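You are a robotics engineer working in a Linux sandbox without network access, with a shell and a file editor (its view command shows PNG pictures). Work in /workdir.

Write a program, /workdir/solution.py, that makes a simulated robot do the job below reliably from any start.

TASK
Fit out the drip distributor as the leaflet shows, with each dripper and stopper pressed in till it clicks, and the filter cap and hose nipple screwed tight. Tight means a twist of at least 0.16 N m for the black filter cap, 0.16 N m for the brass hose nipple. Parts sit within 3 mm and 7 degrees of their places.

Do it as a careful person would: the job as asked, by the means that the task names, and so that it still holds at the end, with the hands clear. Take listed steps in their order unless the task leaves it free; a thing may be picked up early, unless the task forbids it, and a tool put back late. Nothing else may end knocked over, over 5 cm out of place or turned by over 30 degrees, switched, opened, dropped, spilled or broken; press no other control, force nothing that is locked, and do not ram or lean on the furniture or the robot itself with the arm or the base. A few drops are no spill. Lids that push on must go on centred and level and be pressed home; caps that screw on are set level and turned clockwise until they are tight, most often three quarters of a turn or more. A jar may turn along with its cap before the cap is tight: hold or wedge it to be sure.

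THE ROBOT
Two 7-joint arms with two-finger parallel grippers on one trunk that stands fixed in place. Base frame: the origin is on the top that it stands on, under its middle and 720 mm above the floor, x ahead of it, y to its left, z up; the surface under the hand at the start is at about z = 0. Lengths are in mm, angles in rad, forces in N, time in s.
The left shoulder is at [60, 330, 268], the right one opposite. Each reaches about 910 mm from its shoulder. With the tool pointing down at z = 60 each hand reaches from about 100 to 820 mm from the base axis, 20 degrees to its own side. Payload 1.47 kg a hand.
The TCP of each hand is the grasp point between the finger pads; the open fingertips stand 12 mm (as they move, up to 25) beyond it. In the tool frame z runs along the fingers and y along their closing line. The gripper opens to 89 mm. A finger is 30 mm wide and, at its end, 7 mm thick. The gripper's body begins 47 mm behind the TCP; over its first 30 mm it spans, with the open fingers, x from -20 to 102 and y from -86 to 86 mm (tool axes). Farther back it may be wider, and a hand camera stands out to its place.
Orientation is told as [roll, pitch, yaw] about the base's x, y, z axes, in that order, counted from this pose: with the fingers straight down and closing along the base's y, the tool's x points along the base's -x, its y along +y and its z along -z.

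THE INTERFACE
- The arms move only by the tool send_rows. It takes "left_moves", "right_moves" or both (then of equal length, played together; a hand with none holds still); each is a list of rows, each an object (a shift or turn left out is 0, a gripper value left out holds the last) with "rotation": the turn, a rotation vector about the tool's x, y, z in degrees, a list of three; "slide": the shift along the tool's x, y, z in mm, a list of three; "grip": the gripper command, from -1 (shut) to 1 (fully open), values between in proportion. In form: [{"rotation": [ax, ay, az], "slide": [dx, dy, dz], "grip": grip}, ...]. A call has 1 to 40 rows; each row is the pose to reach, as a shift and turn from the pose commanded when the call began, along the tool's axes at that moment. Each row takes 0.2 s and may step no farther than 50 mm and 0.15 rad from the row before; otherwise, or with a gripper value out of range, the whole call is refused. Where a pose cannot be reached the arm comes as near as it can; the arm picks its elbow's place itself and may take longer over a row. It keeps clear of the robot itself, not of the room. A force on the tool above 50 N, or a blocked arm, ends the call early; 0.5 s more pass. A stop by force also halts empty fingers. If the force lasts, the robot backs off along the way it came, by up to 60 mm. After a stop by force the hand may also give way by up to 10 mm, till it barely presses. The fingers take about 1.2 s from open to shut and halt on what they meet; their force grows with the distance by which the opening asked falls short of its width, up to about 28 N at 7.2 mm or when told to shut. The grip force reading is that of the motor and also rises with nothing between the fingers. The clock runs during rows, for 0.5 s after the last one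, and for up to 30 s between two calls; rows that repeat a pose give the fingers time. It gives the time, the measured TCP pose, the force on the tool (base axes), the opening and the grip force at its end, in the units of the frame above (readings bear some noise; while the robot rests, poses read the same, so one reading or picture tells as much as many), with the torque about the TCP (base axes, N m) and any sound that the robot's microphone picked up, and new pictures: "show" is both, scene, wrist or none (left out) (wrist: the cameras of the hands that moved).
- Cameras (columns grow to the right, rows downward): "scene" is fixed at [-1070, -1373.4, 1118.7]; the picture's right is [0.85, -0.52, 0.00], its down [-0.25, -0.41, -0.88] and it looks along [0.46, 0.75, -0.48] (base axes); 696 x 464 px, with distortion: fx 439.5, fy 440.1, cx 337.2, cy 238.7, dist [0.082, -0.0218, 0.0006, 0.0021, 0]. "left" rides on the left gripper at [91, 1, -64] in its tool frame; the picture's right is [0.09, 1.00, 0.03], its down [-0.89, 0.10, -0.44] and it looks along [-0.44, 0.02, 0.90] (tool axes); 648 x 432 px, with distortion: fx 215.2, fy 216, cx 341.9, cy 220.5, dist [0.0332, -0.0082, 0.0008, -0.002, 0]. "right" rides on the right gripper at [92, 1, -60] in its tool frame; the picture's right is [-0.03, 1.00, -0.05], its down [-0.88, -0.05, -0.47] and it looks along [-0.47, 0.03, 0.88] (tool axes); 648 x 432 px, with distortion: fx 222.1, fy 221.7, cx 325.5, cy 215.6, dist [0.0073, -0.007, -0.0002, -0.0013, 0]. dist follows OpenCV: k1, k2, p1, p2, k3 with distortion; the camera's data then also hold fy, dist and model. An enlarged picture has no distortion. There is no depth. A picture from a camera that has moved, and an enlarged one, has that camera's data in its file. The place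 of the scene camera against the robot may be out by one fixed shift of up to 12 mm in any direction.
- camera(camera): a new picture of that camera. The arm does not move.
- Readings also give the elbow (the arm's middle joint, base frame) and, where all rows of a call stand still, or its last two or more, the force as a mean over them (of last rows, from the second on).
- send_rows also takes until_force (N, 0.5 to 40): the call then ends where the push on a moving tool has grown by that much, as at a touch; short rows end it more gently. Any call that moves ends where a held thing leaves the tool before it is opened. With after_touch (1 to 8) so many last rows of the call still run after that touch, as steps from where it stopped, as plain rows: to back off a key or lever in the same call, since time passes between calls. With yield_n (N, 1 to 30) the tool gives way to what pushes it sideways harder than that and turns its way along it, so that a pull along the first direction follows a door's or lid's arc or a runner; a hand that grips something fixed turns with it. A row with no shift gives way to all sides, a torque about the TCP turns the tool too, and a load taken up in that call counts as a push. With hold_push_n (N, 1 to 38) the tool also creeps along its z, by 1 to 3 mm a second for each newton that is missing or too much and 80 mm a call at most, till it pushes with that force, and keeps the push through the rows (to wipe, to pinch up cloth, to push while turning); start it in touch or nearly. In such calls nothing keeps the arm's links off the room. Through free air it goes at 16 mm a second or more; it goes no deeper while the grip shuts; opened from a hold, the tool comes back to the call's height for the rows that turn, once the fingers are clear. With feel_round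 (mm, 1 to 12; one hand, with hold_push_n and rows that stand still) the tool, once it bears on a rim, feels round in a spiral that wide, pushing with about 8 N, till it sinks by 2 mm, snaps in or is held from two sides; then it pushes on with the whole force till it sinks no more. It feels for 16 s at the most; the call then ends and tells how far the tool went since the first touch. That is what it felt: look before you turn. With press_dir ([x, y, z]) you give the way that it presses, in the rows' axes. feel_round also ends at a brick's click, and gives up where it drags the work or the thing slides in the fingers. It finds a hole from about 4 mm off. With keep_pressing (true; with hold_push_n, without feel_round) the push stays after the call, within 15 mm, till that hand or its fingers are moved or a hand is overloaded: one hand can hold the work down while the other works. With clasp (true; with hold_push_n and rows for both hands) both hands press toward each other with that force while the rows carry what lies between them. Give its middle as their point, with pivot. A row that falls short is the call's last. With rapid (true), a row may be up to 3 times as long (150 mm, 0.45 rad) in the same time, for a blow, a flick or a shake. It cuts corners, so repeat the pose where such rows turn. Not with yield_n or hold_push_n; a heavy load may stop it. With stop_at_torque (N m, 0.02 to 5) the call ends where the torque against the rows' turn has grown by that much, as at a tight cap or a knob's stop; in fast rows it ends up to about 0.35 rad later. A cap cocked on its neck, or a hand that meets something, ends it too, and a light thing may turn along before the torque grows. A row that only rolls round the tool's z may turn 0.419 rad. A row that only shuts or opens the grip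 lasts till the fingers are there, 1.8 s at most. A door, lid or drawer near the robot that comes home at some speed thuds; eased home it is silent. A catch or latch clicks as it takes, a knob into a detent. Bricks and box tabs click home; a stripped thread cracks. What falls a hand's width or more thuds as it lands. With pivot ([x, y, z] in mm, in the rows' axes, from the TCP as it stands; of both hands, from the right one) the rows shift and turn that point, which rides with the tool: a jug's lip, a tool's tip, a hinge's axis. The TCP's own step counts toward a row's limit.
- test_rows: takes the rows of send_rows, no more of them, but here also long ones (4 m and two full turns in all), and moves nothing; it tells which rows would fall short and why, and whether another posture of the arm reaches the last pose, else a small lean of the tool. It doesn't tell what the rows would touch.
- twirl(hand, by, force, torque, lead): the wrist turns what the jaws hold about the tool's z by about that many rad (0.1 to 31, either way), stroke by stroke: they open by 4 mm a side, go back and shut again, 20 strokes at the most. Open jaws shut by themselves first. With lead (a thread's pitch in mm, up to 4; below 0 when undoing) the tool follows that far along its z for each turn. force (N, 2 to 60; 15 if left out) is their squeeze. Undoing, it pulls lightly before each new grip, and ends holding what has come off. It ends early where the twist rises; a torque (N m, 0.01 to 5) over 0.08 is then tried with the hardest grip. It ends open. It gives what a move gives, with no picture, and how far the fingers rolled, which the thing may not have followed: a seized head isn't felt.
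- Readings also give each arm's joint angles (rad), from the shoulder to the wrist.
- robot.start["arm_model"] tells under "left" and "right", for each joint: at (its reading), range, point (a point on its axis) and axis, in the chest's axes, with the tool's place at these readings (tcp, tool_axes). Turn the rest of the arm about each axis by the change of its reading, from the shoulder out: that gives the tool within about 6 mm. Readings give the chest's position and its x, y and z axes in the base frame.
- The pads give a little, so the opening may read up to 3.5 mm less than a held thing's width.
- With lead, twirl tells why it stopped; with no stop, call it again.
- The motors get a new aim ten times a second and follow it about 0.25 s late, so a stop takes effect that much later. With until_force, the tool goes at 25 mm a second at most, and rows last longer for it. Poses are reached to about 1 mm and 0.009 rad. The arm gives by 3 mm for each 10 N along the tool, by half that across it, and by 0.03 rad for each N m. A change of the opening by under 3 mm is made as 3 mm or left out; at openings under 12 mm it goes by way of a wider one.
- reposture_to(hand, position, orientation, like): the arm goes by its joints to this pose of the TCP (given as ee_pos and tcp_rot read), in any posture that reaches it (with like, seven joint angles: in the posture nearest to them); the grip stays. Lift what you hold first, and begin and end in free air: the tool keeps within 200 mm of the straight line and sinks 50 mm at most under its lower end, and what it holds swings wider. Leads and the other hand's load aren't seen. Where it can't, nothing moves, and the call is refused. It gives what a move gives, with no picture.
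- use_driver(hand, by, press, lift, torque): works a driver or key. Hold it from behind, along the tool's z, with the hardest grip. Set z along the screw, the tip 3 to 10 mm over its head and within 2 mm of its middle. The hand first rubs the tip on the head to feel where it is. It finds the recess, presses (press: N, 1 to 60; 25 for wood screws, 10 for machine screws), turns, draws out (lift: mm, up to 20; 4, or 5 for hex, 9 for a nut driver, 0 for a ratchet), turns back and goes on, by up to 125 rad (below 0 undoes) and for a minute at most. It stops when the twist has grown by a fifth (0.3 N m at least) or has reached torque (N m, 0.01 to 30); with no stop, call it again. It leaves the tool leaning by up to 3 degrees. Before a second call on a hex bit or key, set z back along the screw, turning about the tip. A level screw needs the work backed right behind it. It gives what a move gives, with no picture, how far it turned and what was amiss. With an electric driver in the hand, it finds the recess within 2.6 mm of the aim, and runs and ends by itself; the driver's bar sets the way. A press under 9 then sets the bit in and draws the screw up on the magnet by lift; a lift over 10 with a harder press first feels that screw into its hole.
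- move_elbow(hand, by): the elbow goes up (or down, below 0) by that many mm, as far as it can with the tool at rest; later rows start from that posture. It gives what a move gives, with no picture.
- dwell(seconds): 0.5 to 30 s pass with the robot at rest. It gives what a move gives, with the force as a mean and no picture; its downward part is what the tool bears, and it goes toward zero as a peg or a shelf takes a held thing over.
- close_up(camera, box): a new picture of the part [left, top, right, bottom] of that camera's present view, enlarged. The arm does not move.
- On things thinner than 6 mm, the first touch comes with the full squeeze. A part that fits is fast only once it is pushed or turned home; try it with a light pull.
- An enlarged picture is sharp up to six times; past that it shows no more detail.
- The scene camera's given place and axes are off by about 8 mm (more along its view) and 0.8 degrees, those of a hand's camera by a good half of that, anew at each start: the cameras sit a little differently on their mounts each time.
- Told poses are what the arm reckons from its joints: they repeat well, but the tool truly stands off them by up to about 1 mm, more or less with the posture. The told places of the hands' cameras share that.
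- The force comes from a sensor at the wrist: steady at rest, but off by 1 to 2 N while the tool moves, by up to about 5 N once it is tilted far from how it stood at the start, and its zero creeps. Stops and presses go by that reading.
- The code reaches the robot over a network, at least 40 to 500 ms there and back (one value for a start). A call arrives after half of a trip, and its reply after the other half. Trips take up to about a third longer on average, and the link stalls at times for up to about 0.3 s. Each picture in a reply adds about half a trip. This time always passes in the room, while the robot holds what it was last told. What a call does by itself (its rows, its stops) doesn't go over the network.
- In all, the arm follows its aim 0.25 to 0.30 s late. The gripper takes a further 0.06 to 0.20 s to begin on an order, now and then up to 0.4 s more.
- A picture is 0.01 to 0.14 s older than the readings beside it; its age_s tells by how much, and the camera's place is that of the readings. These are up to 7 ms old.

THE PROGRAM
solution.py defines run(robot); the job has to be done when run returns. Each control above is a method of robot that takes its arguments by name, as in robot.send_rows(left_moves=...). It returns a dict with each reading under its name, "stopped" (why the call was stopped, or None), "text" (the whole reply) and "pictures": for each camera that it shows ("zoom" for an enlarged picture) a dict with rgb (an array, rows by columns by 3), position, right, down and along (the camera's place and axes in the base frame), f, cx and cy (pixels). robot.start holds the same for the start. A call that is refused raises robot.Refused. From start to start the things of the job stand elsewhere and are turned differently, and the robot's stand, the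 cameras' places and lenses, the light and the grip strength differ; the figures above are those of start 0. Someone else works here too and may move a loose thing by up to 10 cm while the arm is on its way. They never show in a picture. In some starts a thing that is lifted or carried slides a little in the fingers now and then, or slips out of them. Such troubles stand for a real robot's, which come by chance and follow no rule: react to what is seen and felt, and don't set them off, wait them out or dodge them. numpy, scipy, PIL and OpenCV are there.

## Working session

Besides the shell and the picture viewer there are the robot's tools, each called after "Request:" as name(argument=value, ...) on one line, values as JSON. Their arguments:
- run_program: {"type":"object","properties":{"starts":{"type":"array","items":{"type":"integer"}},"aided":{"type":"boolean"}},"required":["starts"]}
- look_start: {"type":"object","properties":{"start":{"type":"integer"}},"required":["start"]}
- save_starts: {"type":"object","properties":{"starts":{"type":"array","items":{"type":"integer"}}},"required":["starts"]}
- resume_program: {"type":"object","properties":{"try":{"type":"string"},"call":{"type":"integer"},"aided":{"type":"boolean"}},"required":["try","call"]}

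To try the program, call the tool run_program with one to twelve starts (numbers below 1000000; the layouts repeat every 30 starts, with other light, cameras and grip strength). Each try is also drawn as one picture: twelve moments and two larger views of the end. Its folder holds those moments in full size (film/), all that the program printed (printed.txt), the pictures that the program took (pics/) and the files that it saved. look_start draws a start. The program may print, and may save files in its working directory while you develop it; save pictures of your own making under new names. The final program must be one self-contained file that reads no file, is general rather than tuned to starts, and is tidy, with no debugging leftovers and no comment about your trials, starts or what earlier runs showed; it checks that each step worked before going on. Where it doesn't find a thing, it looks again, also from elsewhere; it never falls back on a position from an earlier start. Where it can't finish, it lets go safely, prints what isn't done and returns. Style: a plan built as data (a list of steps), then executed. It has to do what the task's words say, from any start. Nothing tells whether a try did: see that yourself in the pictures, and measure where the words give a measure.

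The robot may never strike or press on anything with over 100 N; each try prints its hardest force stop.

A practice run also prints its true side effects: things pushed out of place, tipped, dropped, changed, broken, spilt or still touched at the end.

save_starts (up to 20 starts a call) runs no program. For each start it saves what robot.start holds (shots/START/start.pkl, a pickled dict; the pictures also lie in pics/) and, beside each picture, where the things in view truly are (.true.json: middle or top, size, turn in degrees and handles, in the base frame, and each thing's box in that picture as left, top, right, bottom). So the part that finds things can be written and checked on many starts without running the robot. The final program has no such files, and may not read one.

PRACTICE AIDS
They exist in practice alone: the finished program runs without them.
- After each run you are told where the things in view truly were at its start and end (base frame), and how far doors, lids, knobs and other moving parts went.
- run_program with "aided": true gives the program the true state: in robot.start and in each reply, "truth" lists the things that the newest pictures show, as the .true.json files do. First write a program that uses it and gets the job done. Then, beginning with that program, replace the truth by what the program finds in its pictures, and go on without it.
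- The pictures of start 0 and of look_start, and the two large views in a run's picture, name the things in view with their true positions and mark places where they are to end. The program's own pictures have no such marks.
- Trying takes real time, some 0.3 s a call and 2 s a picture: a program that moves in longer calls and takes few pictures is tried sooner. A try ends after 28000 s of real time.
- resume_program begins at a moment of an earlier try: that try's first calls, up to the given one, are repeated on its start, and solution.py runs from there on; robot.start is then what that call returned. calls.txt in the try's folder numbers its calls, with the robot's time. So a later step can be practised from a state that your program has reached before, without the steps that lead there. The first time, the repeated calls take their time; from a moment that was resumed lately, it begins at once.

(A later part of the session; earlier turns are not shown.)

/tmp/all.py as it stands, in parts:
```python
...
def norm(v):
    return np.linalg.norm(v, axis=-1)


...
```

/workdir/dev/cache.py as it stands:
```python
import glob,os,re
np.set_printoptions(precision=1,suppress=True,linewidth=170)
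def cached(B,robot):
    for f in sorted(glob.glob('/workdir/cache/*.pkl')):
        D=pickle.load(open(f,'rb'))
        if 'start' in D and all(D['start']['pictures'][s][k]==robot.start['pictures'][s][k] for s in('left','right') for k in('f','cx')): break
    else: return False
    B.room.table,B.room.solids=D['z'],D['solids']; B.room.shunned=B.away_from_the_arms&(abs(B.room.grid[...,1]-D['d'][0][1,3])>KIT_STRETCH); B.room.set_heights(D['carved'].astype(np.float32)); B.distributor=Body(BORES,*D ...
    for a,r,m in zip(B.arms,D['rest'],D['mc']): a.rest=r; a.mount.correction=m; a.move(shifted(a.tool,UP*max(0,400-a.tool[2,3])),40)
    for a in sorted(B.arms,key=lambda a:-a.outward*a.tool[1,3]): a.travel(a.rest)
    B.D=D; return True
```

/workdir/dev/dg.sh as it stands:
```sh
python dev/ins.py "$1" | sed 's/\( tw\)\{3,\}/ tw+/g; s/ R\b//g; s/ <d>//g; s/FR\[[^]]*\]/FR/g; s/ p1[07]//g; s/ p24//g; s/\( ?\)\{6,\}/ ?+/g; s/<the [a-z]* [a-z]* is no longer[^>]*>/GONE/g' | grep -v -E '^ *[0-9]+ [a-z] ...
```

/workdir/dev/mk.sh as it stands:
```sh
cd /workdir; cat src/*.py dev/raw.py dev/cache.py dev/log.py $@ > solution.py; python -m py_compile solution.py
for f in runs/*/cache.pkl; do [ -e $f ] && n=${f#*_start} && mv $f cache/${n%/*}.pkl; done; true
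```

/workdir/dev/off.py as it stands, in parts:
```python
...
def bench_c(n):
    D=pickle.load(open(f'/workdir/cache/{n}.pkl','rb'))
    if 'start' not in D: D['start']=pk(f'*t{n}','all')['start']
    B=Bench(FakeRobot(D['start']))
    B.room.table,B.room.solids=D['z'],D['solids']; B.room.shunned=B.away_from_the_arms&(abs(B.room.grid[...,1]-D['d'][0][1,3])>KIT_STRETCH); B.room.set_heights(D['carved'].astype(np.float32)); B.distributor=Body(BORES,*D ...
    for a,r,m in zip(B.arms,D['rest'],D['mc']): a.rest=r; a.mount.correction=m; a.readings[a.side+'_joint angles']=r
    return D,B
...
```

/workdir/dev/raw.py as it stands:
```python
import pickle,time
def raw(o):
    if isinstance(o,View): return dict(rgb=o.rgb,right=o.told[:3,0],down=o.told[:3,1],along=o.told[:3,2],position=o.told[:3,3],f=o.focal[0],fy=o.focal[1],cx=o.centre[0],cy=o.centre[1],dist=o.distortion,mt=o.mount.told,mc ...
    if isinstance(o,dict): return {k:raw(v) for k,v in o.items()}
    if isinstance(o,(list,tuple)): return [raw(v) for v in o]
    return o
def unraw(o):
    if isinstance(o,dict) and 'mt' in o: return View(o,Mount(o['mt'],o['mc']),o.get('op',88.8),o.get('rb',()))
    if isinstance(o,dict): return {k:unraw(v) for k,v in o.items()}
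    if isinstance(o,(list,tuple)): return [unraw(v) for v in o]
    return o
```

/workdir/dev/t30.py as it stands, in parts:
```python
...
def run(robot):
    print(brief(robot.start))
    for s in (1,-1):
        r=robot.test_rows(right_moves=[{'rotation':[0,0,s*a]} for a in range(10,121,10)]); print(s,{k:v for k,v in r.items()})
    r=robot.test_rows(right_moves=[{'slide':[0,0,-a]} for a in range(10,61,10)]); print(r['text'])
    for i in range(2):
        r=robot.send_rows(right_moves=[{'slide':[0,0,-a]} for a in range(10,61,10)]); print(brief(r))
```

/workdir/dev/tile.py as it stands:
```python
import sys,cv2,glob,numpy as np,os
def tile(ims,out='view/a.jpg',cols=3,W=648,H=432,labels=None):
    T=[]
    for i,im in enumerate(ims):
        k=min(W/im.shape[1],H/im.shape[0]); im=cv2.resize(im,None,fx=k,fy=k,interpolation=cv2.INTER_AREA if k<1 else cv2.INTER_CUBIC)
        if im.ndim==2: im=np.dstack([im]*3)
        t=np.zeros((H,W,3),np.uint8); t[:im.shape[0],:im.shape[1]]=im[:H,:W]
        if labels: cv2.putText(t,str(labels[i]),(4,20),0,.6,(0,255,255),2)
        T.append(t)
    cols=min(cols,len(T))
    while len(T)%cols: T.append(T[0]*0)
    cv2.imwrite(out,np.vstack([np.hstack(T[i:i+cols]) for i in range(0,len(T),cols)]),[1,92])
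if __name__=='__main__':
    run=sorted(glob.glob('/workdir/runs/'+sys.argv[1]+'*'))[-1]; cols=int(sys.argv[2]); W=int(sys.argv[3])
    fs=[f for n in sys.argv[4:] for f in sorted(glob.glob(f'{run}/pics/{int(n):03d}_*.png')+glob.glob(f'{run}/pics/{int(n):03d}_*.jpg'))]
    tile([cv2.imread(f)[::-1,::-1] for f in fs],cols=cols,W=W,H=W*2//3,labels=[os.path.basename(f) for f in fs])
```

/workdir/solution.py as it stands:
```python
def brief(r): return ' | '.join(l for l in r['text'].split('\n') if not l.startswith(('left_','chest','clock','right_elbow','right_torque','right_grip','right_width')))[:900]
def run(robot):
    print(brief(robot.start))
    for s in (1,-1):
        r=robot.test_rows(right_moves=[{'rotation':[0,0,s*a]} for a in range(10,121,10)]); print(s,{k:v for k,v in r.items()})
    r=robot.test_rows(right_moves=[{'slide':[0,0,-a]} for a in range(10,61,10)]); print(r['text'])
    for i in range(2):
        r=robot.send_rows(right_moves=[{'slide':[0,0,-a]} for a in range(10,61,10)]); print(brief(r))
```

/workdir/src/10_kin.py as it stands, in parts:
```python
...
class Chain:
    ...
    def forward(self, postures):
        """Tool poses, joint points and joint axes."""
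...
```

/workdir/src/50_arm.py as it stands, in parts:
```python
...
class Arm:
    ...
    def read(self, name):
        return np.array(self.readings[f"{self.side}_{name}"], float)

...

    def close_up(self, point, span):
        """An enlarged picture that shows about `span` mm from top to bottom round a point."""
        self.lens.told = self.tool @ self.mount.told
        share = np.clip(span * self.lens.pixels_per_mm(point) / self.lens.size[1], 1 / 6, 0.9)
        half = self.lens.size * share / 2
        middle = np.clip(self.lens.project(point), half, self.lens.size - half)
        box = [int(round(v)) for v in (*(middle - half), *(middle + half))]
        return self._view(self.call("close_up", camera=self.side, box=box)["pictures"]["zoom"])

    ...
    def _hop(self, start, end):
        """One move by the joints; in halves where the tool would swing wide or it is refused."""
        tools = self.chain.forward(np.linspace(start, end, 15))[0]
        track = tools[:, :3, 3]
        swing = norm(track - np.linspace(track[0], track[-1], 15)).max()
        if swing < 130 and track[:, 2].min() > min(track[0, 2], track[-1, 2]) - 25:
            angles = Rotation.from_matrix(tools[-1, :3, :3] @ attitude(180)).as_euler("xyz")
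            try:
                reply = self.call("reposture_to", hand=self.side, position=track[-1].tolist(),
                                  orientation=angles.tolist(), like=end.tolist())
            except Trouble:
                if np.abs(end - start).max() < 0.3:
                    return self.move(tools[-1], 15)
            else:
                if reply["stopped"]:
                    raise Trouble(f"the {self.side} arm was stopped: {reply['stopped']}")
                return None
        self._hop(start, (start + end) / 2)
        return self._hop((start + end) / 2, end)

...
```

Request:
resume_program(try="050_start195", call=185)

```text
start 195: the program ran to its end; ended at 272 s after 5 calls; force stops 0; side effects: none; picture: runs/051_start195/film.png
truly, at the start (base frame, mm): mesh filter middle [268.0, -98.0, 22.0], turned -115.0 degrees; red dripper middle [225.0, -641.0, 4.0], turned -29.0 degrees; green dripper middle [31.0, -536.0, 5.0], turned -99.0 degrees; white stopper middle [305.0, -675.0, 2.0], turned -47.0 degrees; red dripper middle [123.0, -653.0, 5.0], turned -63.0 degrees; blue dripper middle [123.0, -518.0, 5.0], turned 61.0 degrees; white stopper middle [381.0, -644.0, 3.0], turned -157.0 degrees; red dripper middle [378.0, -699.0, 6.0], turned 142.0 degrees; blue dripper middle [413.0, -507.0, 6.0], turned -163.0 degrees; brass hose nipple middle [434.0, -324.0, 7.0], turned -87.0 degrees; steel hoop middle [427.0, 42.0, 2.0], turned -55.0 degrees; brass spreader middle [208.0, -745.0, 4.0], turned -117.0 degrees; pressing plate middle [225.0, 66.0, 41.0], turned -104.0 degrees; drip distributor leaflet middle [600.0, -280.0, 136.0], turned -85.0 degrees; red valve disc middle [301.0, -730.0, -1.0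], turned -90.0 degrees; red yoke middle [326.0, 166.0, 2.0], turned 2.0 degrees
truly, at the end (base frame, mm): mesh filter middle [268.0, -98.0, 22.0], turned -115.0 degrees; red dripper middle [225.0, -641.0, 4.0], turned -29.0 degrees; green dripper middle [31.0, -536.0, 5.0], turned -99.0 degrees; white stopper middle [305.0, -675.0, 2.0], turned -47.0 degrees; red dripper middle [123.0, -653.0, 5.0], turned -63.0 degrees; blue dripper middle [123.0, -518.0, 5.0], turned 61.0 degrees; white stopper middle [381.0, -644.0, 3.0], turned -157.0 degrees; red dripper middle [378.0, -699.0, 6.0], turned 142.0 degrees; blue dripper middle [413.0, -507.0, 6.0], turned -163.0 degrees; black filter cap middle [49.0, -237.0, 14.0], turned -143.0 degrees; brass hose nipple middle [223.0, -217.0, 62.0], turned -176.0 degrees; pressing plate middle [225.0, 66.0, 41.0], turned -104.0 degrees; steel hoop middle [427.0, 42.0, 2.0], turned -55.0 degrees; drip distributor leaflet middle [600.0, -280.0, 136.0], turned -85.0 degrees; red yoke middle [326.0, 166.0, 2.0], turned 2.0 degrees
right_ee_pos: [216.1, -214.0, 71.0] | right_tcp_rot: [0.004, -0.012, -0.951] | right_contact_force: [0.0, 0.1, 0.0] | right_mean force: [0.02, 0.04, 0.12] | right_joint angles: [2.503, -1.58, -1.337, 2.901, 1.794, -1.648, -3.065] | right joints allow a turn about the tool's z of: [6.283, 0.0]
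1 {'stopped': None, 'text': 'every row is in reach', 'every row is in reach': '', 'pictures': {}}
-1 {'stopped': None, 'text': 'right hand would fall short: row 1, 2, 3, 4, 5, 6, 7, 8, 9, 10, 11, 12 (row 1: joint 6, 7 at its end (1 is at the shoulder); short by 1.0 mm and 0.157 rad; another posture of the arm reaches the last pose)', 'right hand would fall short': 'row 1, 2, 3, 4, 5, 6, 7, 8, 9, 10, 11, 12 (row 1: joint 6, 7 at its end (1 is at the shoulder); short by 1.0 mm and 0.157 rad; another posture of the arm reaches the last pose)', 'pictures': {}}
right hand would fall short: row 6 (row 6: joint 6, 7 at its end (1 is at the shoulder); short by 10.0 mm and 0.0 rad; another posture of the arm reaches the last pose)
right_ee_pos: [214.0, -213.0, 120.7] | right_tcp_rot: [0.007, -0.014, -0.95] | right_contact_force: [-0.1, 0.2, 0.2] | right_joint angles: [2.536, -1.518, -1.117, 2.847, 2.016, -1.663, -3.063] | right hand out of reach, approached as far as the arm can: row 6 (row 6: joint 6, 7 at its end (1 is at the shoulder); short by 10.0 mm and 0.0 rad) | right joints allow a turn about the tool's z of: [6.283, 0.0]
right_ee_pos: [211.2, -211.6, 140.2] | right_tcp_rot: [0.014, -0.019, -0.958] | right_contact_force: [0.1, 0.3, -0.1] | right_joint angles: [2.55, -1.473, -1.038, 2.82, 2.094, -1.658, -3.051] | right hand out of reach, approached as far as the arm can: row 3 (row 3: joint 6, 7 at its end (1 is at the shoulder); short by 10.0 mm and 0.0 rad) | right joints allow a turn about the tool's z of: [6.283, 0.0]
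```

View /workdir/runs/050_start194/film.png

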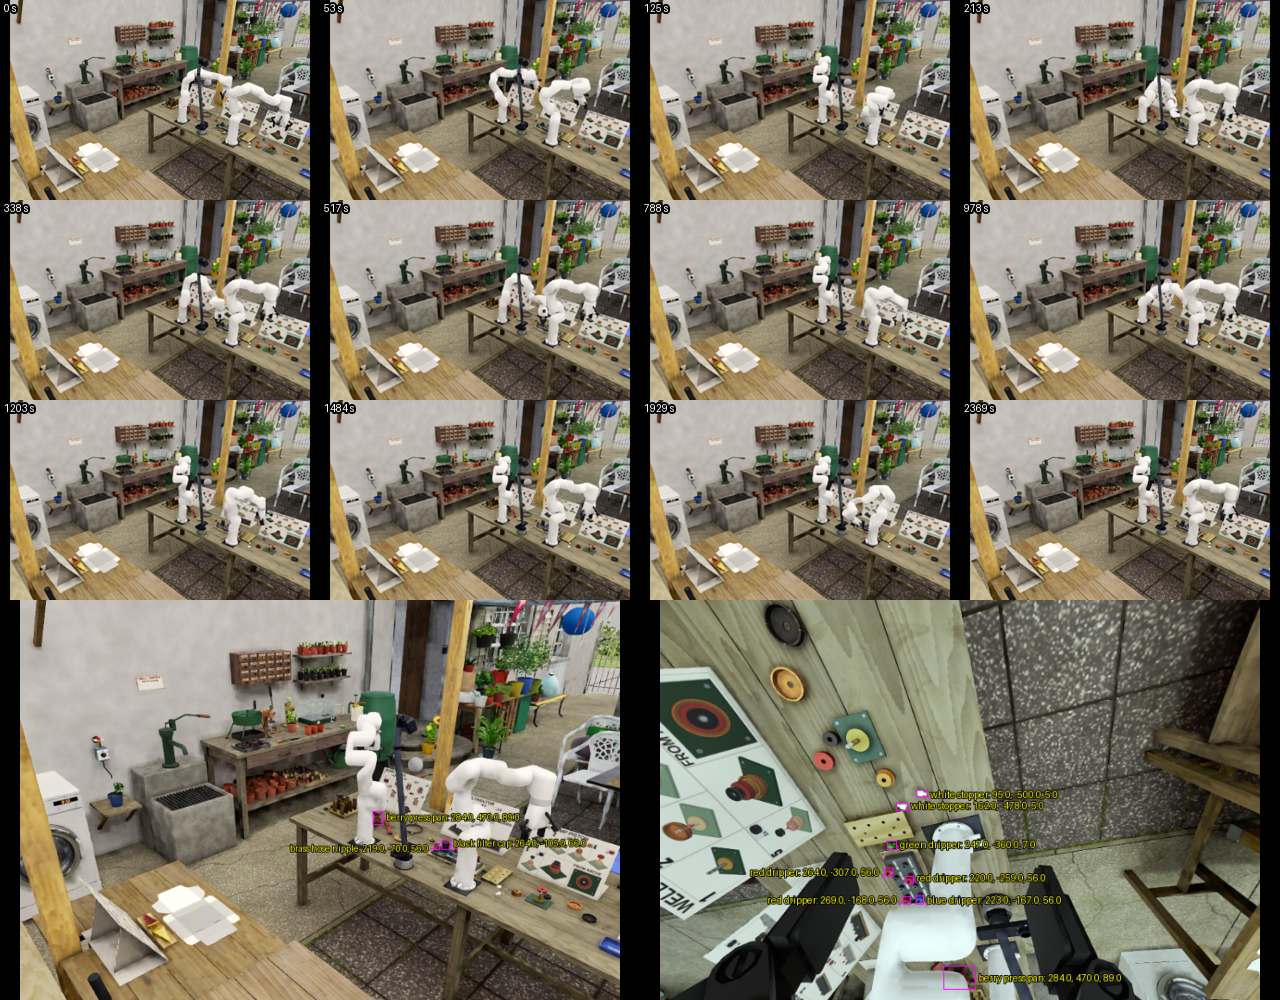

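```bash
cd /workdir && python - <<'E'
exec(open('/workdir/dev/off.py').read())
D,B=bench_c(45)
a=B.arms[1]; c=a.chain; print(c.low,c.high)
q=np.array([2.503,-1.58,-1.337,2.901,1.794,-1.648,-3.065]); T,P,A=c.forward(q); print(T[0],A[0,6])
print(B.distributor.frame[:3,3])
E
ls runs/050_start194/pics | grep png | tr '\n' ' ' | sed 's/.png//g; s/_zoom/z/g; s/_right/r/g; s/_left/l/g'; echo; sed -n 676,745p runs/050_start194/calls.txt | tr '\n' ';' | sed 's/send_rows/S/g; s/reposture_to/R/g; s/close_up/Z/g; s/camera/C/g; s/dwell/D/g; s/test_rows/T/g; s/ s / /g'
```

```text
[-3.05 -2.02 -3.05 -0.05 -3.05 -1.66 -3.05] [3.05 2.06 3.05 3.16 3.05 3.11 3.05]
[[  -0.58    0.81    0.01  215.93]
 [   0.81    0.58   -0.01 -214.46]
 [  -0.01    0.     -1.     71.03]
 [   0.      0.      0.      1.  ]] [ 0.01 -0.01 -1.  ]
[ 260.15 -384.06   -5.99]
000l 000r 000_scene 012r 019l 024r 028r 033r 038l 042l 046l 055l 060l 067r 070r 074r 077r 081r 085r 086z 087z 090r 092z 093z 096r 097z 098z 1001l 1002z 1007r 1008z 1011r 1012z 1015r 1016z 1019r 1020z 1023r 1024z 1027r 1028z 102r 1034l 1035z 1039l 103z 1040z 1045r 1046z 1049r 1050z 1056r 1057z 1060r 1061z 1069l 106r 1073l 1077r 107z 1080r 1083r 1086r 1089r 1093l 1094z 1098l 1099z 1103l 1104z 1108l 1109z 1115r 1116z 1119r 1120z 1123r 1124z 1127r 1128z 1131r 1132z 1135r 1136z 1139r 1140z 1144r 1145z 1148r 1149z 1152r 1153z 1159r 1160z 1163r 1164z 1167r 1168z 1172r 1173z 1177r 1178z 1181r 1182z 1188l 1192l 1197r 1202l 1207r 120z 1210r 1213r 1218l 1219z 1223l 1224z 1229r 1230z 1233r 1234z 1237r 1238z 1241r 1242z 1248r 1249z 1252r 1253z 1256r 1257z 1260r 1261z 1264r 1265z 1268r 1269z 126z 1272r 1273z 1276r 1277z 1280r 1281z 1284r 1285z 1288r 1289z 1292r 1293z 1297l 1298z 1302l 1303z 1308r 1311r 1314r 1317r 1320r 1324r 1327r 1332l 1333z 1337l 1338z 1342l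 1343z 1347l 1348z 1352l 1353z 1357l 1358z 1365l 1366z 1372l 1373z 1377l 1378z 1382l 1383z 1387l 1388z 1392l 1393z 1397l 1398z 1402l 1403z 1408l 1409z 140z 1413l 1414z 1418r 1419z 141z 1422r 1423z 1426r 1427z 1430r 1431z 1435l 1439l 1443l 1447l 1452r 1455r 1458r 1462l 1463z 1467l 1468z 1472r 1473z 1476r 1477z 1481r 1482z 1485r 1486z 1489r 1490z 1493r 1494z 1499l 1500z 1504l 1505z 1511r 1512z 1516r 1517z 1523l 1524z 1528l 1529z 1534r 1535z 1538r 1539z 1542r 1543z 1546r 1547z 1550r 1551z 1555r 1556z 241l 242z 246l 247z 255z 260z 268z 269z 297l 298z 302l 303z 311z 316z 323z 324z 409r 410z 413r 414z 423z 428z 439r 440z 443r 444z 455z 460z 469z 470z 484z 490r 491z 494r 495z 504z 509z 523z 524z 539z 543r 544z 547r 548z 555z 571r 572z 575r 576z 587z 592z 600z 601z 617z 622r 623z 626r 627z 646z 663r 664z 667r 668z 680z 685z 699r 700z 703r 704z 714z 719z 729l 730z 735l 736z 741r 742z 745r 746z 753z 758z 770r 771z 774r 775z 788z 793z 807z 808z 822z 828r 829z 832r 833z 838l 839z 843l 844z 848l 849z 853l 854z 858l 859z 863l 864z 870r 871z 874r 875z 882l 883z 887l 888z 894r 895z 898r 899z 902r 903z 906r 907z 910r 911z 914r 915z 918r 919z 922r 923z 928l 932l 943r 947r 951r 955r 959r 963r 964z 968r 969z 973l 974z 978l 979z 984r 985z 988r 989z 996l 997z 
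676 1193.7 R;677 1195.0 D;678 1195.3 C;679 1195.8 Z;680 1197.7 R;681 1199.0 D;682 1199.4 C;683 1199.9 Z;684 1203.1 S;685 1203.4 T;686 1203.7 T;687 1206.4 R;688 1207.5 S;689 1207.8 Z;690 1209.2 S;691 1212.7 S;692 1214.4 S;693 1216.5 S;694 1216.9 Z;695 1221.9 T;696 1222.2 T;697 1224.5 R;698 1225.8 R;699 1227.0 S;700 1230.3 S;701 1231.5 S;702 1233.8 S;703 1239.0 R;704 1240.8 S;705 1242.2 D;706 1242.5 C;707 1243.0 Z;708 1244.5 R;709 1245.8 D;710 1246.2 C;711 1246.7 Z;712 1248.9 R;713 1252.2 R;714 1255.4 R;715 1257.3 S;716 1257.7 T;717 1258.0 T;718 1261.3 R;719 1263.0 R;720 1264.8 R;721 1267.9 R;722 1269.1 S;723 1269.5 Z;724 1270.8 S;725 1274.2 S;726 1275.9 S;727 1278.0 S;728 1278.5 Z;729 1279.8 R;730 1280.2 T;731 1280.5 T;732 1281.8 R;733 1284.1 R;734 1285.8 R;735 1287.8 R;736 1289.5 R;737 1290.7 R;738 1291.8 S;739 1292.1 Z;740 1292.7 Z;741 1294.0 S;742 1295.6 S;743 1296.7 S;744 1297.8 S;745 1298.9 S;
```

```bash
cd /workdir && cat > dev/pp.py <<'E'
import cv2,numpy as np,sys,glob
run,cols=sys.argv[1],int(sys.argv[2]); w=1500//cols; ims=[]
for n in sys.argv[3:]:
    im=cv2.resize(cv2.imread(glob.glob(f'/workdir/runs/{run}/pics/{int(n):03d}_*.png')[0]),(w,w*2//3)); cv2.putText(im,n,(4,16),0,.6,(0,255,255),2); ims.append(im)
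ims+=[ims[0]*0]*(-len(ims)%cols)
cv2.imwrite('/workdir/view/a.jpg',np.vstack([np.hstack(ims[i:i+cols]) for i in range(0,len(ims),cols)]))
E
python dev/pp.py 050_start194 4 741 742 753 758 770 771 775 788 793 807 808 822; sed -n 745,775p runs/050_start194/calls.txt | tr '\n' ';' | sed 's/send_rows/S/g; s/reposture_to/R/g; s/close_up/Z/g; s/camera/C/g; s/dwell/D/g; s/test_rows/T/g; s/ s / /g'
```

```text
745 1298.9 S;746 1300.7 S;747 1307.9 S;748 1310.4 S;749 1312.9 S;750 1314.2 D;751 1316.1 S;752 1318.2 S;753 1319.2 S;754 1319.5 Z;755 1326.9 R;756 1329.7 R;757 1334.4 R;758 1335.7 D;759 1336.0 C;760 1336.5 Z;761 1338.7 R;762 1340.1 D;763 1340.4 C;764 1340.9 Z;765 1345.9 R;766 1349.3 R;767 1351.2 S;768 1352.5 D;769 1352.8 C;770 1353.3 Z;771 1354.6 R;772 1356.9 R;773 1358.2 D;774 1358.5 C;775 1359.0 Z;
```

View /workdir/view/a.jpg

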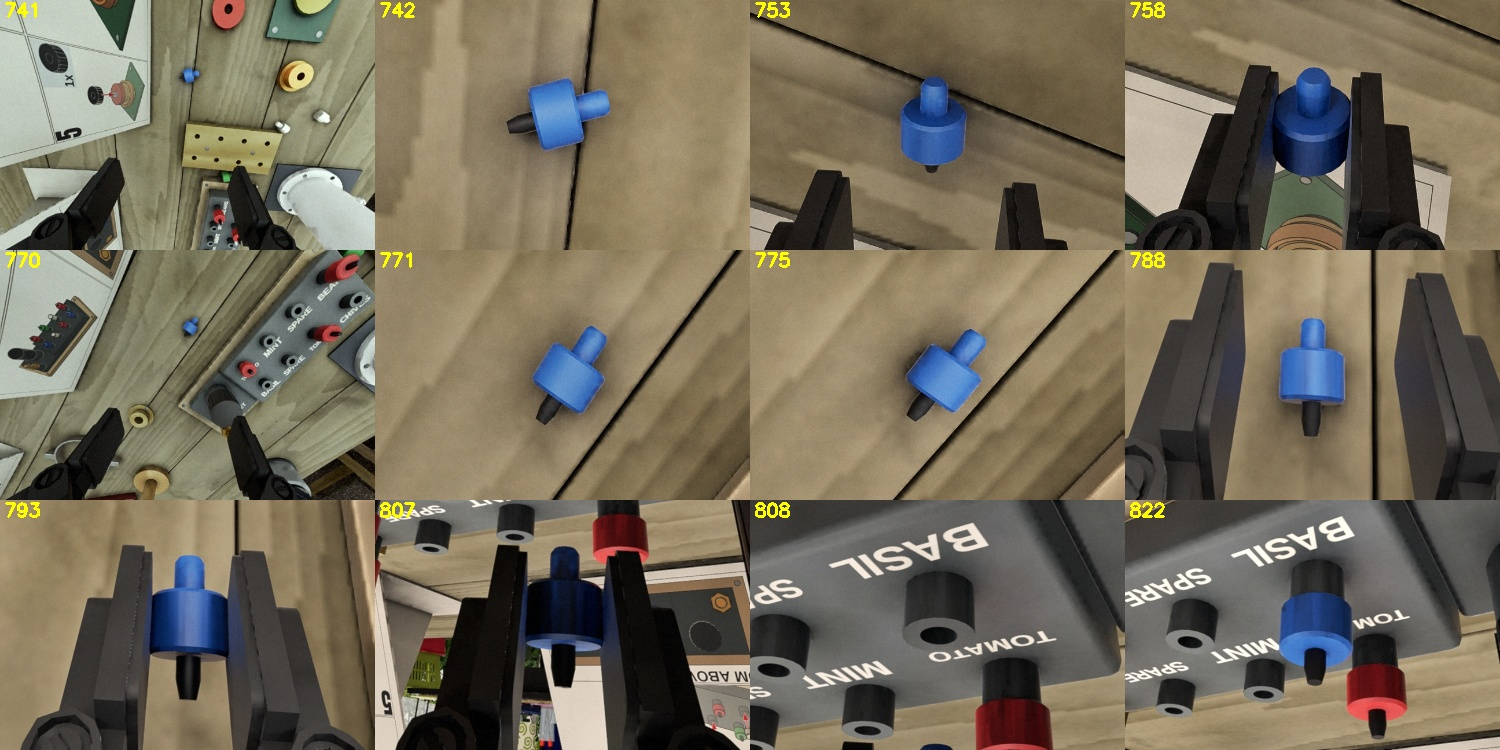

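```bash
cd /workdir && python dev/pp.py 050_start194 4 663 664 667 668 680 685 699 700 703 704 714 719 729 730 735 736; sed -n 640,712p runs/050_start194/calls.txt | tr '\n' ';' | sed 's/send_rows/S/g; s/reposture_to/R/g; s/close_up/Z/g; s/camera/C/g; s/dwell/D/g; s/test_rows/T/g; s/ s / /g'; echo; sh dev/dg.sh '0*_start44' 300 | grep blue;  sh dev/dg.sh '0*_start74' 300 | grep blue; sh dev/dg.sh '0*_start104' 300 | grep blue
```

```text
640 1128.8 D;641 1129.1 C;642 1129.6 Z;643 1137.0 R;644 1140.2 R;645 1142.9 S;646 1143.2 T;647 1143.5 T;648 1146.6 R;649 1149.7 R;650 1150.8 S;651 1151.1 Z;652 1153.2 S;653 1155.9 S;654 1157.5 S;655 1159.6 S;656 1160.0 Z;657 1163.4 R;658 1163.8 T;659 1164.1 T;660 1166.9 R;661 1168.3 D;662 1170.5 S;663 1175.0 R;664 1178.0 R;665 1179.3 D;666 1179.7 C;667 1180.2 Z;668 1181.4 R;669 1183.3 R;670 1184.5 R;671 1185.9 D;672 1186.2 C;673 1186.7 Z;674 1189.1 R;675 1191.0 R;676 1193.7 R;677 1195.0 D;678 1195.3 C;679 1195.8 Z;680 1197.7 R;681 1199.0 D;682 1199.4 C;683 1199.9 Z;684 1203.1 S;685 1203.4 T;686 1203.7 T;687 1206.4 R;688 1207.5 S;689 1207.8 Z;690 1209.2 S;691 1212.7 S;692 1214.4 S;693 1216.5 S;694 1216.9 Z;695 1221.9 T;696 1222.2 T;697 1224.5 R;698 1225.8 R;699 1227.0 S;700 1230.3 S;701 1231.5 S;702 1233.8 S;703 1239.0 R;704 1240.8 S;705 1242.2 D;706 1242.5 C;707 1243.0 Z;708 1244.5 R;709 1245.8 D;710 1246.2 C;711 1246.7 Z;712 1248.9 R;
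 916 blue dripper |r r50 skew72 <the right hand fell short> |r r-50 skew-88 B |r r90 skew88 B |r r-30 skew-72 STOP laid ? |r d57 GONE ? |r d-30 GONE ? |r d30 GONE ? ? ? |r s0 |r r-90 laid |l d-30 t4.6 snap
 1298 blue dripper ?+
 881 blue dripper |r r90 skew-88 B |r r90 skew88 B |r r50 skew72 <the right hand fell short> |r r-30 skew-72 laid |l d-45 t12.5 FR H1.9 p15 p27 p33 snap p38Traceback (most recent call last):
  File "/workdir/dev/ins.py", line 4, in <module>
    for l in open(d+'/log.txt'):
             ~~~~^^^^^^^^^^^^^^
FileNotFoundError: [Errno 2] No such file or directory: '/workdir/runs/014_start44/log.txt'
```

View /workdir/view/a.jpg

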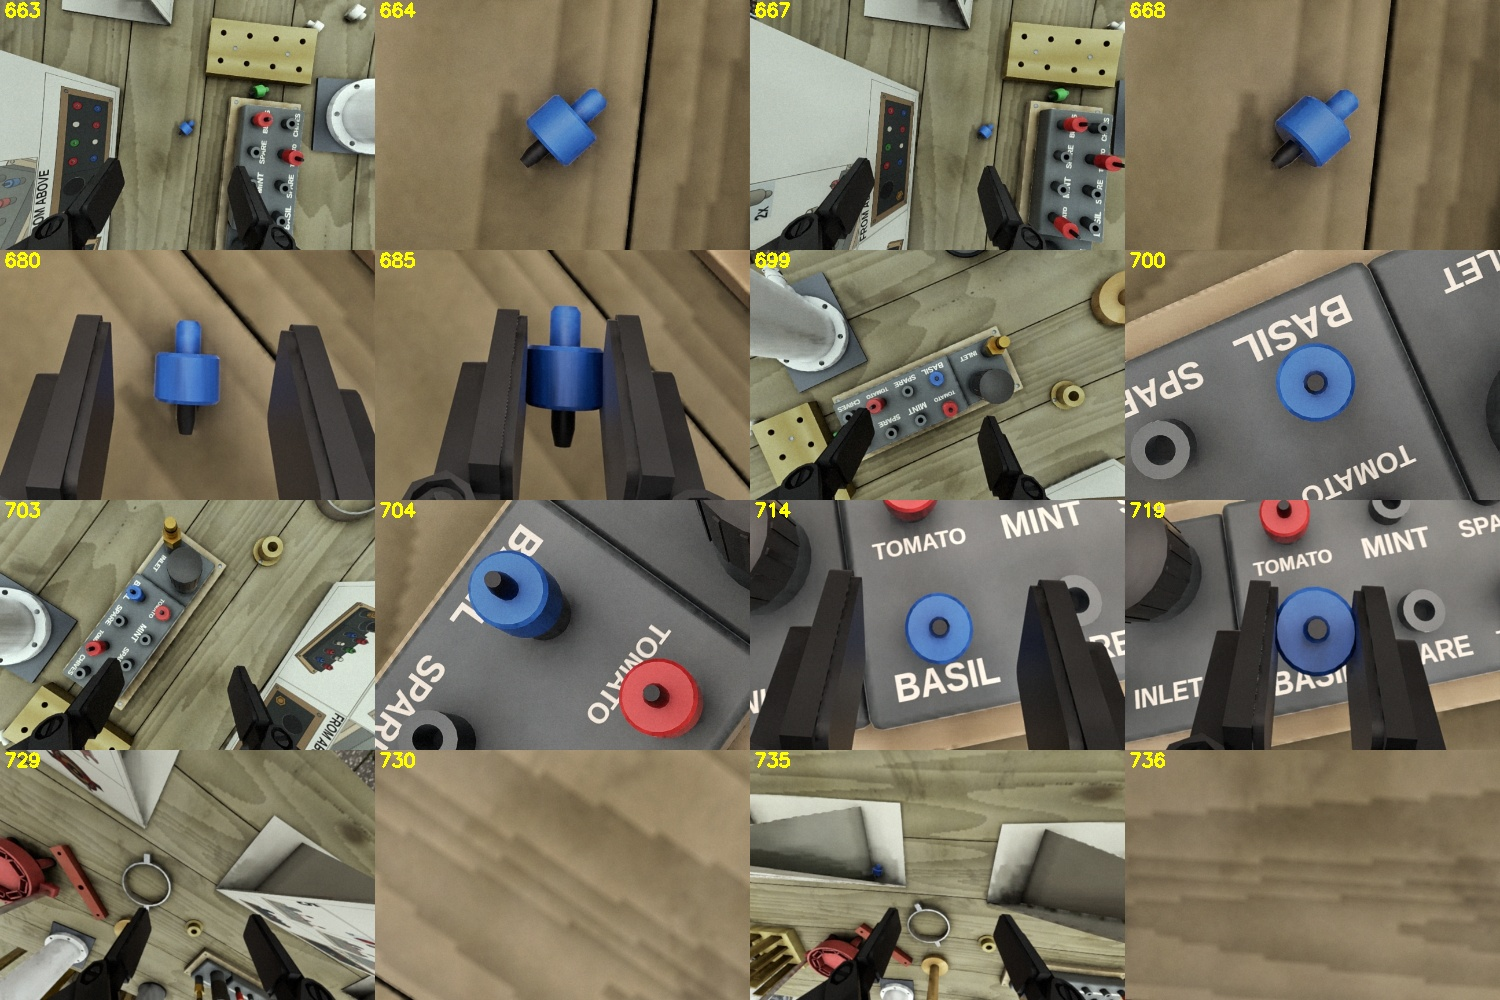

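```bash
cd /workdir && for n in 680 685 700 704 714 719 729 730 735 736; do echo $n $(cut -c1-260 runs/050_start194/pics/${n}_*.json); done; sed -n 560,642p runs/050_start194/calls.txt | tr '\n' ';' | sed 's/send_rows/S/g; s/reposture_to/R/g; s/close_up/Z/g; s/camera/C/g; s/dwell/D/g; s/test_rows/T/g; s/ s / /g'; python dev/pp.py 050_start194 2 729 735; cat dev/slips.py; python dev/slips.py | tail -40
```

```text
680 {"position": [367.0, -291.1, 169.8], "right": [-0.7514, 0.6582, -0.0463], "down": [0.6374, 0.706, -0.3088], "along": [-0.1705, -0.2615, -0.95], "f": 877.4, "cx": 260.8, "cy": -104.5, "age_s": 0.029}
685 {"position": [366.9, -292.1, 181.1], "right": [-0.751, 0.6588, -0.0445], "down": [0.6375, 0.7058, -0.3089], "along": [-0.1721, -0.2604, -0.9501], "f": 788.6, "cx": 263.4, "cy": -91.6, "age_s": 0.03}
700 {"position": [220.3, -166.1, 241.3], "right": [0.4365, 0.8996, 0.0164], "down": [0.8997, -0.4366, -0.0001], "along": [0.0071, 0.0149, -0.9999], "f": 1267.0, "cx": 344.1, "cy": 221.2, "age_s": 0.022}
704 {"position": [306.0, -165.9, 241.4], "right": [0.8294, 0.5584, 0.0194], "down": [0.5585, -0.8294, -0.0029], "along": [0.0145, 0.0133, -0.9998], "f": 1264.5, "cx": 729.9, "cy": 477.4, "age_s": 0.021}
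714 {"position": [218.3, -163.4, 211.6], "right": [-0.2252, -0.9732, -0.0467], "down": [-0.9056, 0.2268, -0.3584], "along": [0.3594, -0.0384, -0.9324], "f": 842.0, "cx": 263.5, "cy": -86.8, "age_s": 0.024}
719 {"position": [217.4, -162.8, 221.6], "right": [-0.224, -0.9737, -0.0426], "down": [-0.9037, 0.2239, -0.365], "along": [0.3649, -0.0433, -0.93], "f": 745.8, "cx": 264.9, "cy": -43.6, "age_s": 0.016}
729 {"position": [566.0, 158.9, 242.2], "right": [0.5082, -0.8587, -0.0663], "down": [-0.8, -0.4992, 0.333], "along": [-0.319, -0.1161, -0.9407], "f": 186.6, "cx": 323.8, "cy": 211.7, "fy": 186.7, "dist": [0.0556, -0.0105, -0.0005, -0.0002, 0], "model": "radial",
730 {"position": [566.0, 158.9, 242.1], "right": [0.5082, -0.8587, -0.0663], "down": [-0.8, -0.4992, 0.333], "along": [-0.319, -0.1161, -0.9407], "f": 1127.3, "cx": 245.1, "cy": 620.8, "age_s": 0.023}
735 {"position": [650.2, 161.5, 241.6], "right": [0.0063, -0.9979, -0.0651], "down": [-0.9392, -0.0281, 0.342], "along": [-0.3431, 0.059, -0.9374], "f": 186.6, "cx": 323.8, "cy": 211.7, "fy": 186.7, "dist": [0.0556, -0.0105, -0.0005, -0.0002, 0], "model": "radial"
736 {"position": [650.2, 161.5, 241.5], "right": [0.0063, -0.9979, -0.0651], "down": [-0.9392, -0.0281, 0.3421], "along": [-0.3432, 0.059, -0.9374], "f": 1124.9, "cx": 263.2, "cy": 222.2, "age_s": 0.04}
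560 1004.8 R;561 1006.1 D;562 1006.5 C;563 1006.9 Z;564 1008.8 R;565 1010.2 D;566 1010.5 C;567 1011.0 Z;568 1014.7 S;569 1015.0 T;570 1015.4 T;571 1018.0 S;572 1018.3 T;573 1018.8 T;574 1021.4 S;575 1021.7 T;576 1022.1 T;577 1023.4 T;578 1023.7 T;579 1025.9 S;580 1026.2 T;581 1026.6 T;582 1028.1 R;583 1030.8 R;584 1031.9 S;585 1032.2 Z;586 1033.5 S;587 1036.2 S;588 1037.9 S;589 1040.0 S;590 1042.2 T;591 1042.6 T;592 1044.4 R;593 1047.1 R;594 1049.4 R;595 1050.7 S;596 1053.7 S;597 1055.2 S;598 1057.4 S;599 1062.2 R;600 1064.1 S;601 1065.4 D;602 1065.7 C;603 1066.2 Z;604 1067.8 R;605 1069.1 D;606 1069.4 C;607 1069.9 Z;608 1072.2 R;609 1074.7 R;610 1077.1 R;611 1079.2 S;612 1079.5 T;613 1079.9 T;614 1082.8 R;615 1085.8 R;616 1087.8 R;617 1088.9 S;618 1089.2 Z;619 1090.7 S;620 1093.3 S;621 1095.0 S;622 1097.1 S;623 1097.5 Z;624 1098.9 R;625 1099.2 T;626 1099.5 T;627 1102.6 R;628 1104.9 R;629 1106.0 S;630 1107.3 D;631 1109.6 S;632 1115.7 R;633 1118.5 R;634 1121.2 R;635 1123.8 R;636 1125.1 D;637 1125.4 C;638 1125.9 Z;639 1127.4 R;640 1128.8 D;641 1129.1 C;642 1129.6 Z;import glob,re,collections,sys
C=collections.Counter()
for f in sorted(glob.glob('runs/*/log.txt')):
    if f.startswith(('runs/041','runs/040')) or int(f[5:8])<int(sys.argv[1]): continue
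    g=None; held=False
    for l in open(f):
        m=re.search(r'choose (\w+) \S+ (\w+) phi(\S+) skew(\S+)',l)
        if m: g=('skew' if abs(int(m[4]))>0 else m[2]); gl=l.strip()
        if 'STEP' in l: st=l.strip()
        if 'took' in l: C[g,'took']+=1; held=True; t0=int(l.split()[0])
        if 'laid' in l or ' seat ' in l: held=False
        if held and 'left the tool' in l: C[g,'lost']+=1; held=False; print(f,st,gl,int(l.split()[0])-t0)
print(C)Traceback (most recent call last):
  File "/workdir/dev/slips.py", line 4, in <module>
    if f.startswith(('runs/041','runs/040')) or int(f[5:8])<int(sys.argv[1]): continue
                                                                ~~~~~~~~^^^
IndexError: list index out of range
```

View /workdir/view/a.jpg

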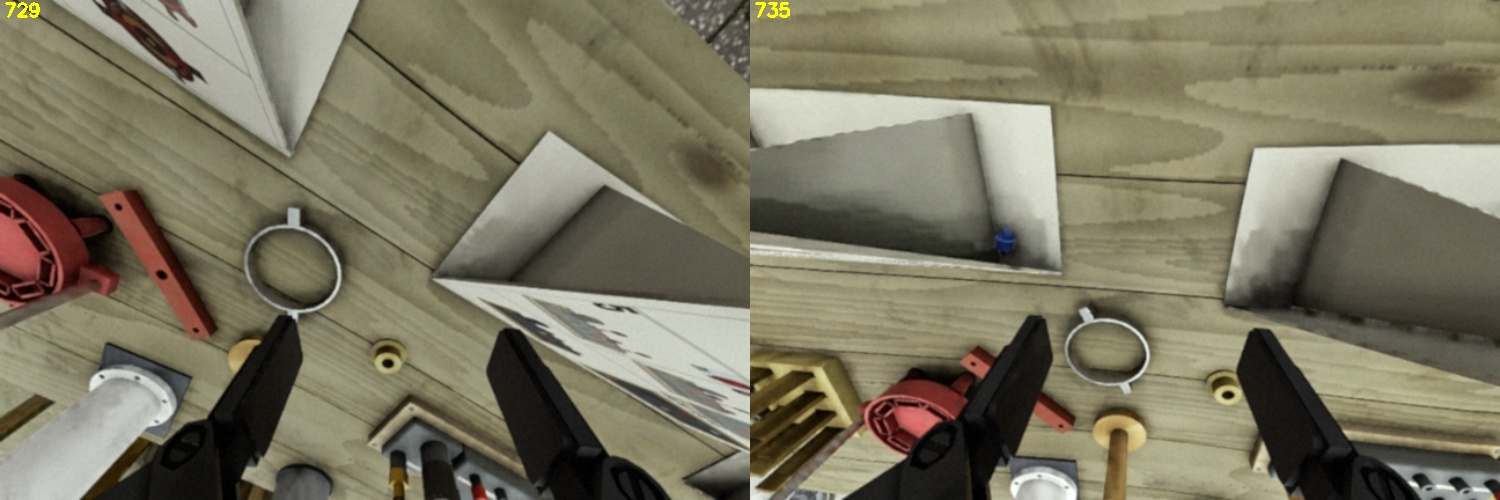

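```bash
cd /workdir && python dev/slips.py 30 | cut -c1-200; cat dev/t28.py dev/drop.py dev/dg.sh dev/ins.py
```

```text
runs/042_start74/log.txt 916 STEP blue dripper at the front port 1 969  choose right 14.45 rough phi-30 skew-72 play16 22
runs/044_start102/log.txt 1256 STEP white stopper at the front port 2 1273  choose right 5.96 rough phi-90 skew-0 play16 7
runs/049_start163/log.txt 1555 STEP white stopper at the front port 2 1574  choose right 9.78 rough phi90 skew-72 play16 20
Counter({('direct', 'took'): 483, ('rough', 'took'): 274, ('skew', 'took'): 67, ('skew', 'lost'): 2, ('rough', 'lost'): 1})
exec(open('/workdir/dev/t22.py').read().split('CR=[]')[0])
def go(n,upto,k,xyz,h,e):
    D,B=bench_c(n); fit_upto(B,upto); H=Handler(B); sc=H.scale
    for a in B.arms: setq(a,a.rest)
    p=resting(k.placed(np.array(xyz),direction(h,e),sc),B.room.table); g=Fitter.goal(types.SimpleNamespace(bench=B,scale=sc),k,SEATS[PLAN[upto].seat]); det=3.
    print(n,k.name,e,end=': ')
    for i in range(5):
        of=list(offers_for(B.arms,g,side_grasps(k,sc,FITTING_LEANS))); s=H.approach(H.choose,k,p,of,det)
        if not s: print('none',end=''); break
        x=p.axis@s.tool[:3,:3]; print(s.arm.side[0],round(s.cost,1),s.direct,f'phi{np.degrees(np.arctan2(x[0],-x[2])):.0f} skew{np.degrees(np.arcsin(x[1])):.0f}',end=' ')
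        take(H,k,s); t=s.direct and H.approach(best_stance,H.hold.offers,g,LEAVING)
        if t: print('DONE',end=''); break
        t0=time.time(); t=H.approach(H.resting_place,of); H.let_go(40); p=resting(t.body,B.room.table); det*=1.6
        print(f'laid e{elevation_of(p.axis):.0f} lift{t.body.middle[2]-p.middle[2]:.0f} ({time.time()-t0:.0f}s) |',end=' ')
    print(flush=True)
if __name__=='__main__':
    go(57,3,RED,[442.5,135.5,10],1,-37); go(57,3,RED,[415.5,225.5,10],1,-37); go(56,6,BLUE,[135,-695,7],89,-38); go(59,3,RED,[122.8,-548.5,9.9],108,-38)
    go(59,3,RED,[122.8,-548.5,9.9],108,31); go(59,9,WHITE,[319,-539,9.9],108,-90); go(59,2,CAP,[380,-150,9.9],108,-90); go(59,2,CAP,[380,-150,9.9],108,0); go(59,1,FILTER,[380,-150,9.9],108,0)
DROP=[False]; RNG=[None]
_hop0=Arm._hop
def _hopd(a,s,e):
    if RNG[0] is None: RNG[0]=np.random.default_rng(int(a.lens.focal[0]*1000))
    if len(a.load):
        log('  carry',a.chain.forward(np.linspace(s,e,3))[0][:,:3,3].round().tolist())
    if DROP[0] and len(a.load) and RNG[0].random()<.15+.25*np.abs(e-s).max():
        DROP[0]=False; _hop0(a,s,s+(e-s)*RNG[0].uniform(.1,1)); log('TROUBLE DROP',a.tool[:3,3].round())
        a.send([{'grip':2*(a.opening+7)/88.8-1}]*4+[{'grip':-1}]*5); raise Trouble('d')
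    return _hop0(a,s,e)
Arm._hop=_hopd
_co2=Fitter.carry_out
def co2(F,s):
    DROP[0]=True; NEX[0]=0
    try: _co2(F,s)
    except (Trouble,Failure) as e:
        log('TROUBLE FAILED',e); print('FAILED',s,e); DROP[0]=False; F.handler.put_aside()
Fitter.carry_out=co2
NEX=[0]; _ex=Finder.examine
def ex(*a):
    NEX[0]+=1
    if NEX[0]>28: raise Failure('search too long')
    return _ex(*a)
Finder.examine=ex
python dev/ins.py "$1" | sed 's/\( tw\)\{3,\}/ tw+/g; s/ R\b//g; s/ <d>//g; s/FR\[[^]]*\]/FR/g; s/ p1[07]//g; s/ p24//g; s/\( ?\)\{6,\}/ ?+/g; s/<the [a-z]* [a-z]* is no longer[^>]*>/GONE/g' | grep -v -E '^ *[0-9]+ [a-z]+ [a-z]+ (\? )?(\|[lr] r-?[0-9]+ (skew-?[0-9]+ )?laid )?\|[lr] d-?[0-9]+ t[0-9.]+ (FR )?(snap|(tw\+ )?H[-0-9.]+)$' | cut -c1-${2:-400}
import sys,glob,re
for d in sorted(glob.glob('/workdir/runs/'+sys.argv[1])):
    out=[]
    for l in open(d+'/log.txt'):
        w=l.split(None,1)[1].strip()
        if w.startswith('STEP'): out.append(l.split()[0]+' '+' '.join(w.split()[1:3]))
        elif not out: continue
        elif w.startswith('choose'): p=w.split(); out[-1]+=f' |{p[1][0]} {p[3][0]}{p[4][3:]}'+(' '+p[5] if abs(int(p[5][4:]))>3 else '')
        elif w.startswith('barred'): out[-1]+=' B'
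        elif w.startswith('laid'): out[-1]+=' laid'
        elif w.startswith('hand') and len(sys.argv)>2: out[-1]+=' h'+re.sub(r' +',' ',w[4:w.find(' m')])
        elif w.startswith('touch 4'): out[-1]+=' t'+w.strip(']').split()[-1]
        elif w.startswith('push') and 'feel_round' in w: out[-1]+=' FR'+w[w.rfind('['):].replace(' ','')
        elif w.startswith('push'): out[-1]+=' p'+w.split()[1]
        elif w.startswith('HEARD'): out[-1]+=' '+w.split()[1]
        elif w.startswith('height'): out[-1]+=' H'+w.split()[1]
        elif w.startswith('twirl'): out[-1]+=' tw'
        elif w.startswith('identify') and 'None' in w: out[-1]+=' ?'
        elif w.startswith('TROUBLE'): out[-1]+=' R' if 'no way there' in w else ' <'+w[8:48]+'>'
        elif w.startswith('STOP') and 'twirl' not in w: out[-1]+=' STOP'
        elif w.startswith('END'): out.append(l.strip())
    print(d.split('/')[-1]); print('\n'.join(' '+o[:330] for o in out))
```

```bash
cd /workdir && cat dev/t22.py; ls shots | tr '\n' ' '; free -m
```

```text
exec(open('/workdir/dev/off.py').read())
import re
def setq(a,q):
    t=a.chain.forward(q)[0][0]; a.readings[a.side+'_joint angles']=q; a.readings[a.side+'_ee_pos']=t[:3,3]; a.readings[a.side+'_tcp_rot']=Rotation.from_matrix(t[:3,:3]@attitude(180)).as_euler('xyz')
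TR=[]
def hop(a,s,e):
    if len(a.load): TR[-1].append(a.chain.forward(np.linspace(s,e,int(np.abs(e-s).max()*10)+2))[0][:,:3,3])
    setq(a,e)
Arm._hop=hop; Arm.reaches=lambda a,t:True
Arm.grip=lambda a,o:a.readings.__setitem__(a.side+'_width',o)
def take(H,k,s):
    held=replace(s.body,frame=np.linalg.inv(s.tool)@s.body.frame); H.hold=Hold(s.arm,k,held,s.width,elevation_of(s.body.axis)); s.arm.grip(s.width)
    s.arm.load=np.array([[*held.point(UP*z),k.waist[2]] for z in(k.foot+6,k.head-6)]); H.room.mark(s.body,False); TR.append([])
CR=[]
for run in sys.argv[1:]:
    D,B=bench_c(int(run[-2:])); H=Handler(B); sc=H.scale
    for a in B.arms: setq(a,a.rest)
    for st,txt in zip(PLAN,open(f'runs/{run}/log.txt').read().split('STEP')[1:]):
        m=re.search(r'identify .*\] \[(.*)\] h(\S+) e(\S+)',txt); k=st.part
        p=k.placed(np.array(m[1].split(),float),direction(float(m[2]),float(m[3])),sc); g=Fitter.goal(types.SimpleNamespace(bench=B,scale=sc),k,SEATS[st.seat]); det=3.
        for i in range(5):
            of=list(offers_for(B.arms,g,side_grasps(k,sc,FITTING_LEANS))); s=H.approach(H.choose,k,p,of,det)
            if not s: break
            take(H,k,s); t=s.direct and H.approach(best_stance,H.hold.offers,g,LEAVING)
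            if t: CR.append([crowding(t.arm,g,t.tool[None],t.width,LEAVING)[0][0],t.arm.chain.strain(t.posture[None])[0],t.arm.clearance(t.posture,with_hand=False)[0]]); H.let_go(40); break
            t=H.approach(H.resting_place,of); H.let_go(40); p=resting(t.body,B.room.table); det*=1.6
        B.room.add_solid(g)
T=[np.vstack(t) for t in TR if t]; A=np.vstack(T)
print(len(T),'maxz',np.percentile([t[:,2].max() for t in T],[25,50,75,90,100]),'len',np.mean([norm(np.diff(t,axis=0)).sum() for t in T]).round(),'time',len(A)/len(T),'z>260',np.sum(A[:,2]>260)/len(T),'x>520',np.sum(A[:,0]>520)/len(T),'x<0',np.sum(A[:,0]<0)/len(T),np.mean(CR,0),np.mean(np.array(CR)[:,2]<20))
0 1 10 1003 1004 1005 1006 1007 1008 1009 1010 1011 1012 11 12 13 14 15 16 17 18 19 2 20 21 22 23 24 25 26 27 28 29 3 30 31 37 39 4 46 5 55 6 60 67 7 8 9 90 97                total        used        free      shared  buff/cache   available
Mem:            3984         401        3381          13         483        3582
Swap:              0           0           0
```

```bash
cd /workdir && sh dev/mk.sh; sed -i "s/bench_c(int(run\[-2:\]))/bench_c(int(run.split('start')[1]))/" dev/t22.py && cat >> dev/t22.py <<'E'
print('x>470',np.sum(A[:,0]>470)/len(T),'z>200',np.sum(A[:,2]>200)/len(T),'lens',np.percentile([norm(np.diff(t,axis=0)).sum() for t in T],[25,50,75,90,100]))
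E
A="049_start153 049_start154 049_start156 049_start159"; B="049_start160 049_start161 049_start163 044_start104"; time (python dev/t22.py $A & python dev/t22.py $B; wait)
```

```text
71 maxz [121.74 169.92 368.04 488.5  904.04] len 644.0 time 29.014084507042252 z>260 9.47887323943662 x>520 4.957746478873239 x<0 0.2112676056338028 [  0.11   0.09 100.48] 0.0
x>470 6.619718309859155 z>200 11.915492957746478 lens [ 212.65  344.24 1179.37 1409.01 2716.53]
72 maxz [ 110.93  188.45  366.16  479.71 1036.39] len 687.0 time 28.416666666666668 z>260 10.652777777777779 x>520 4.472222222222222 x<0 0.5555555555555556 [ 0.19  0.08 87.48] 0.022727272727272728
x>470 6.263888888888889 z>200 13.569444444444445 lens [ 214.1   358.9  1222.25 1397.45 3270.75]
real	7m3.359s
user	13m50.260s
sys	0m1.359s
```

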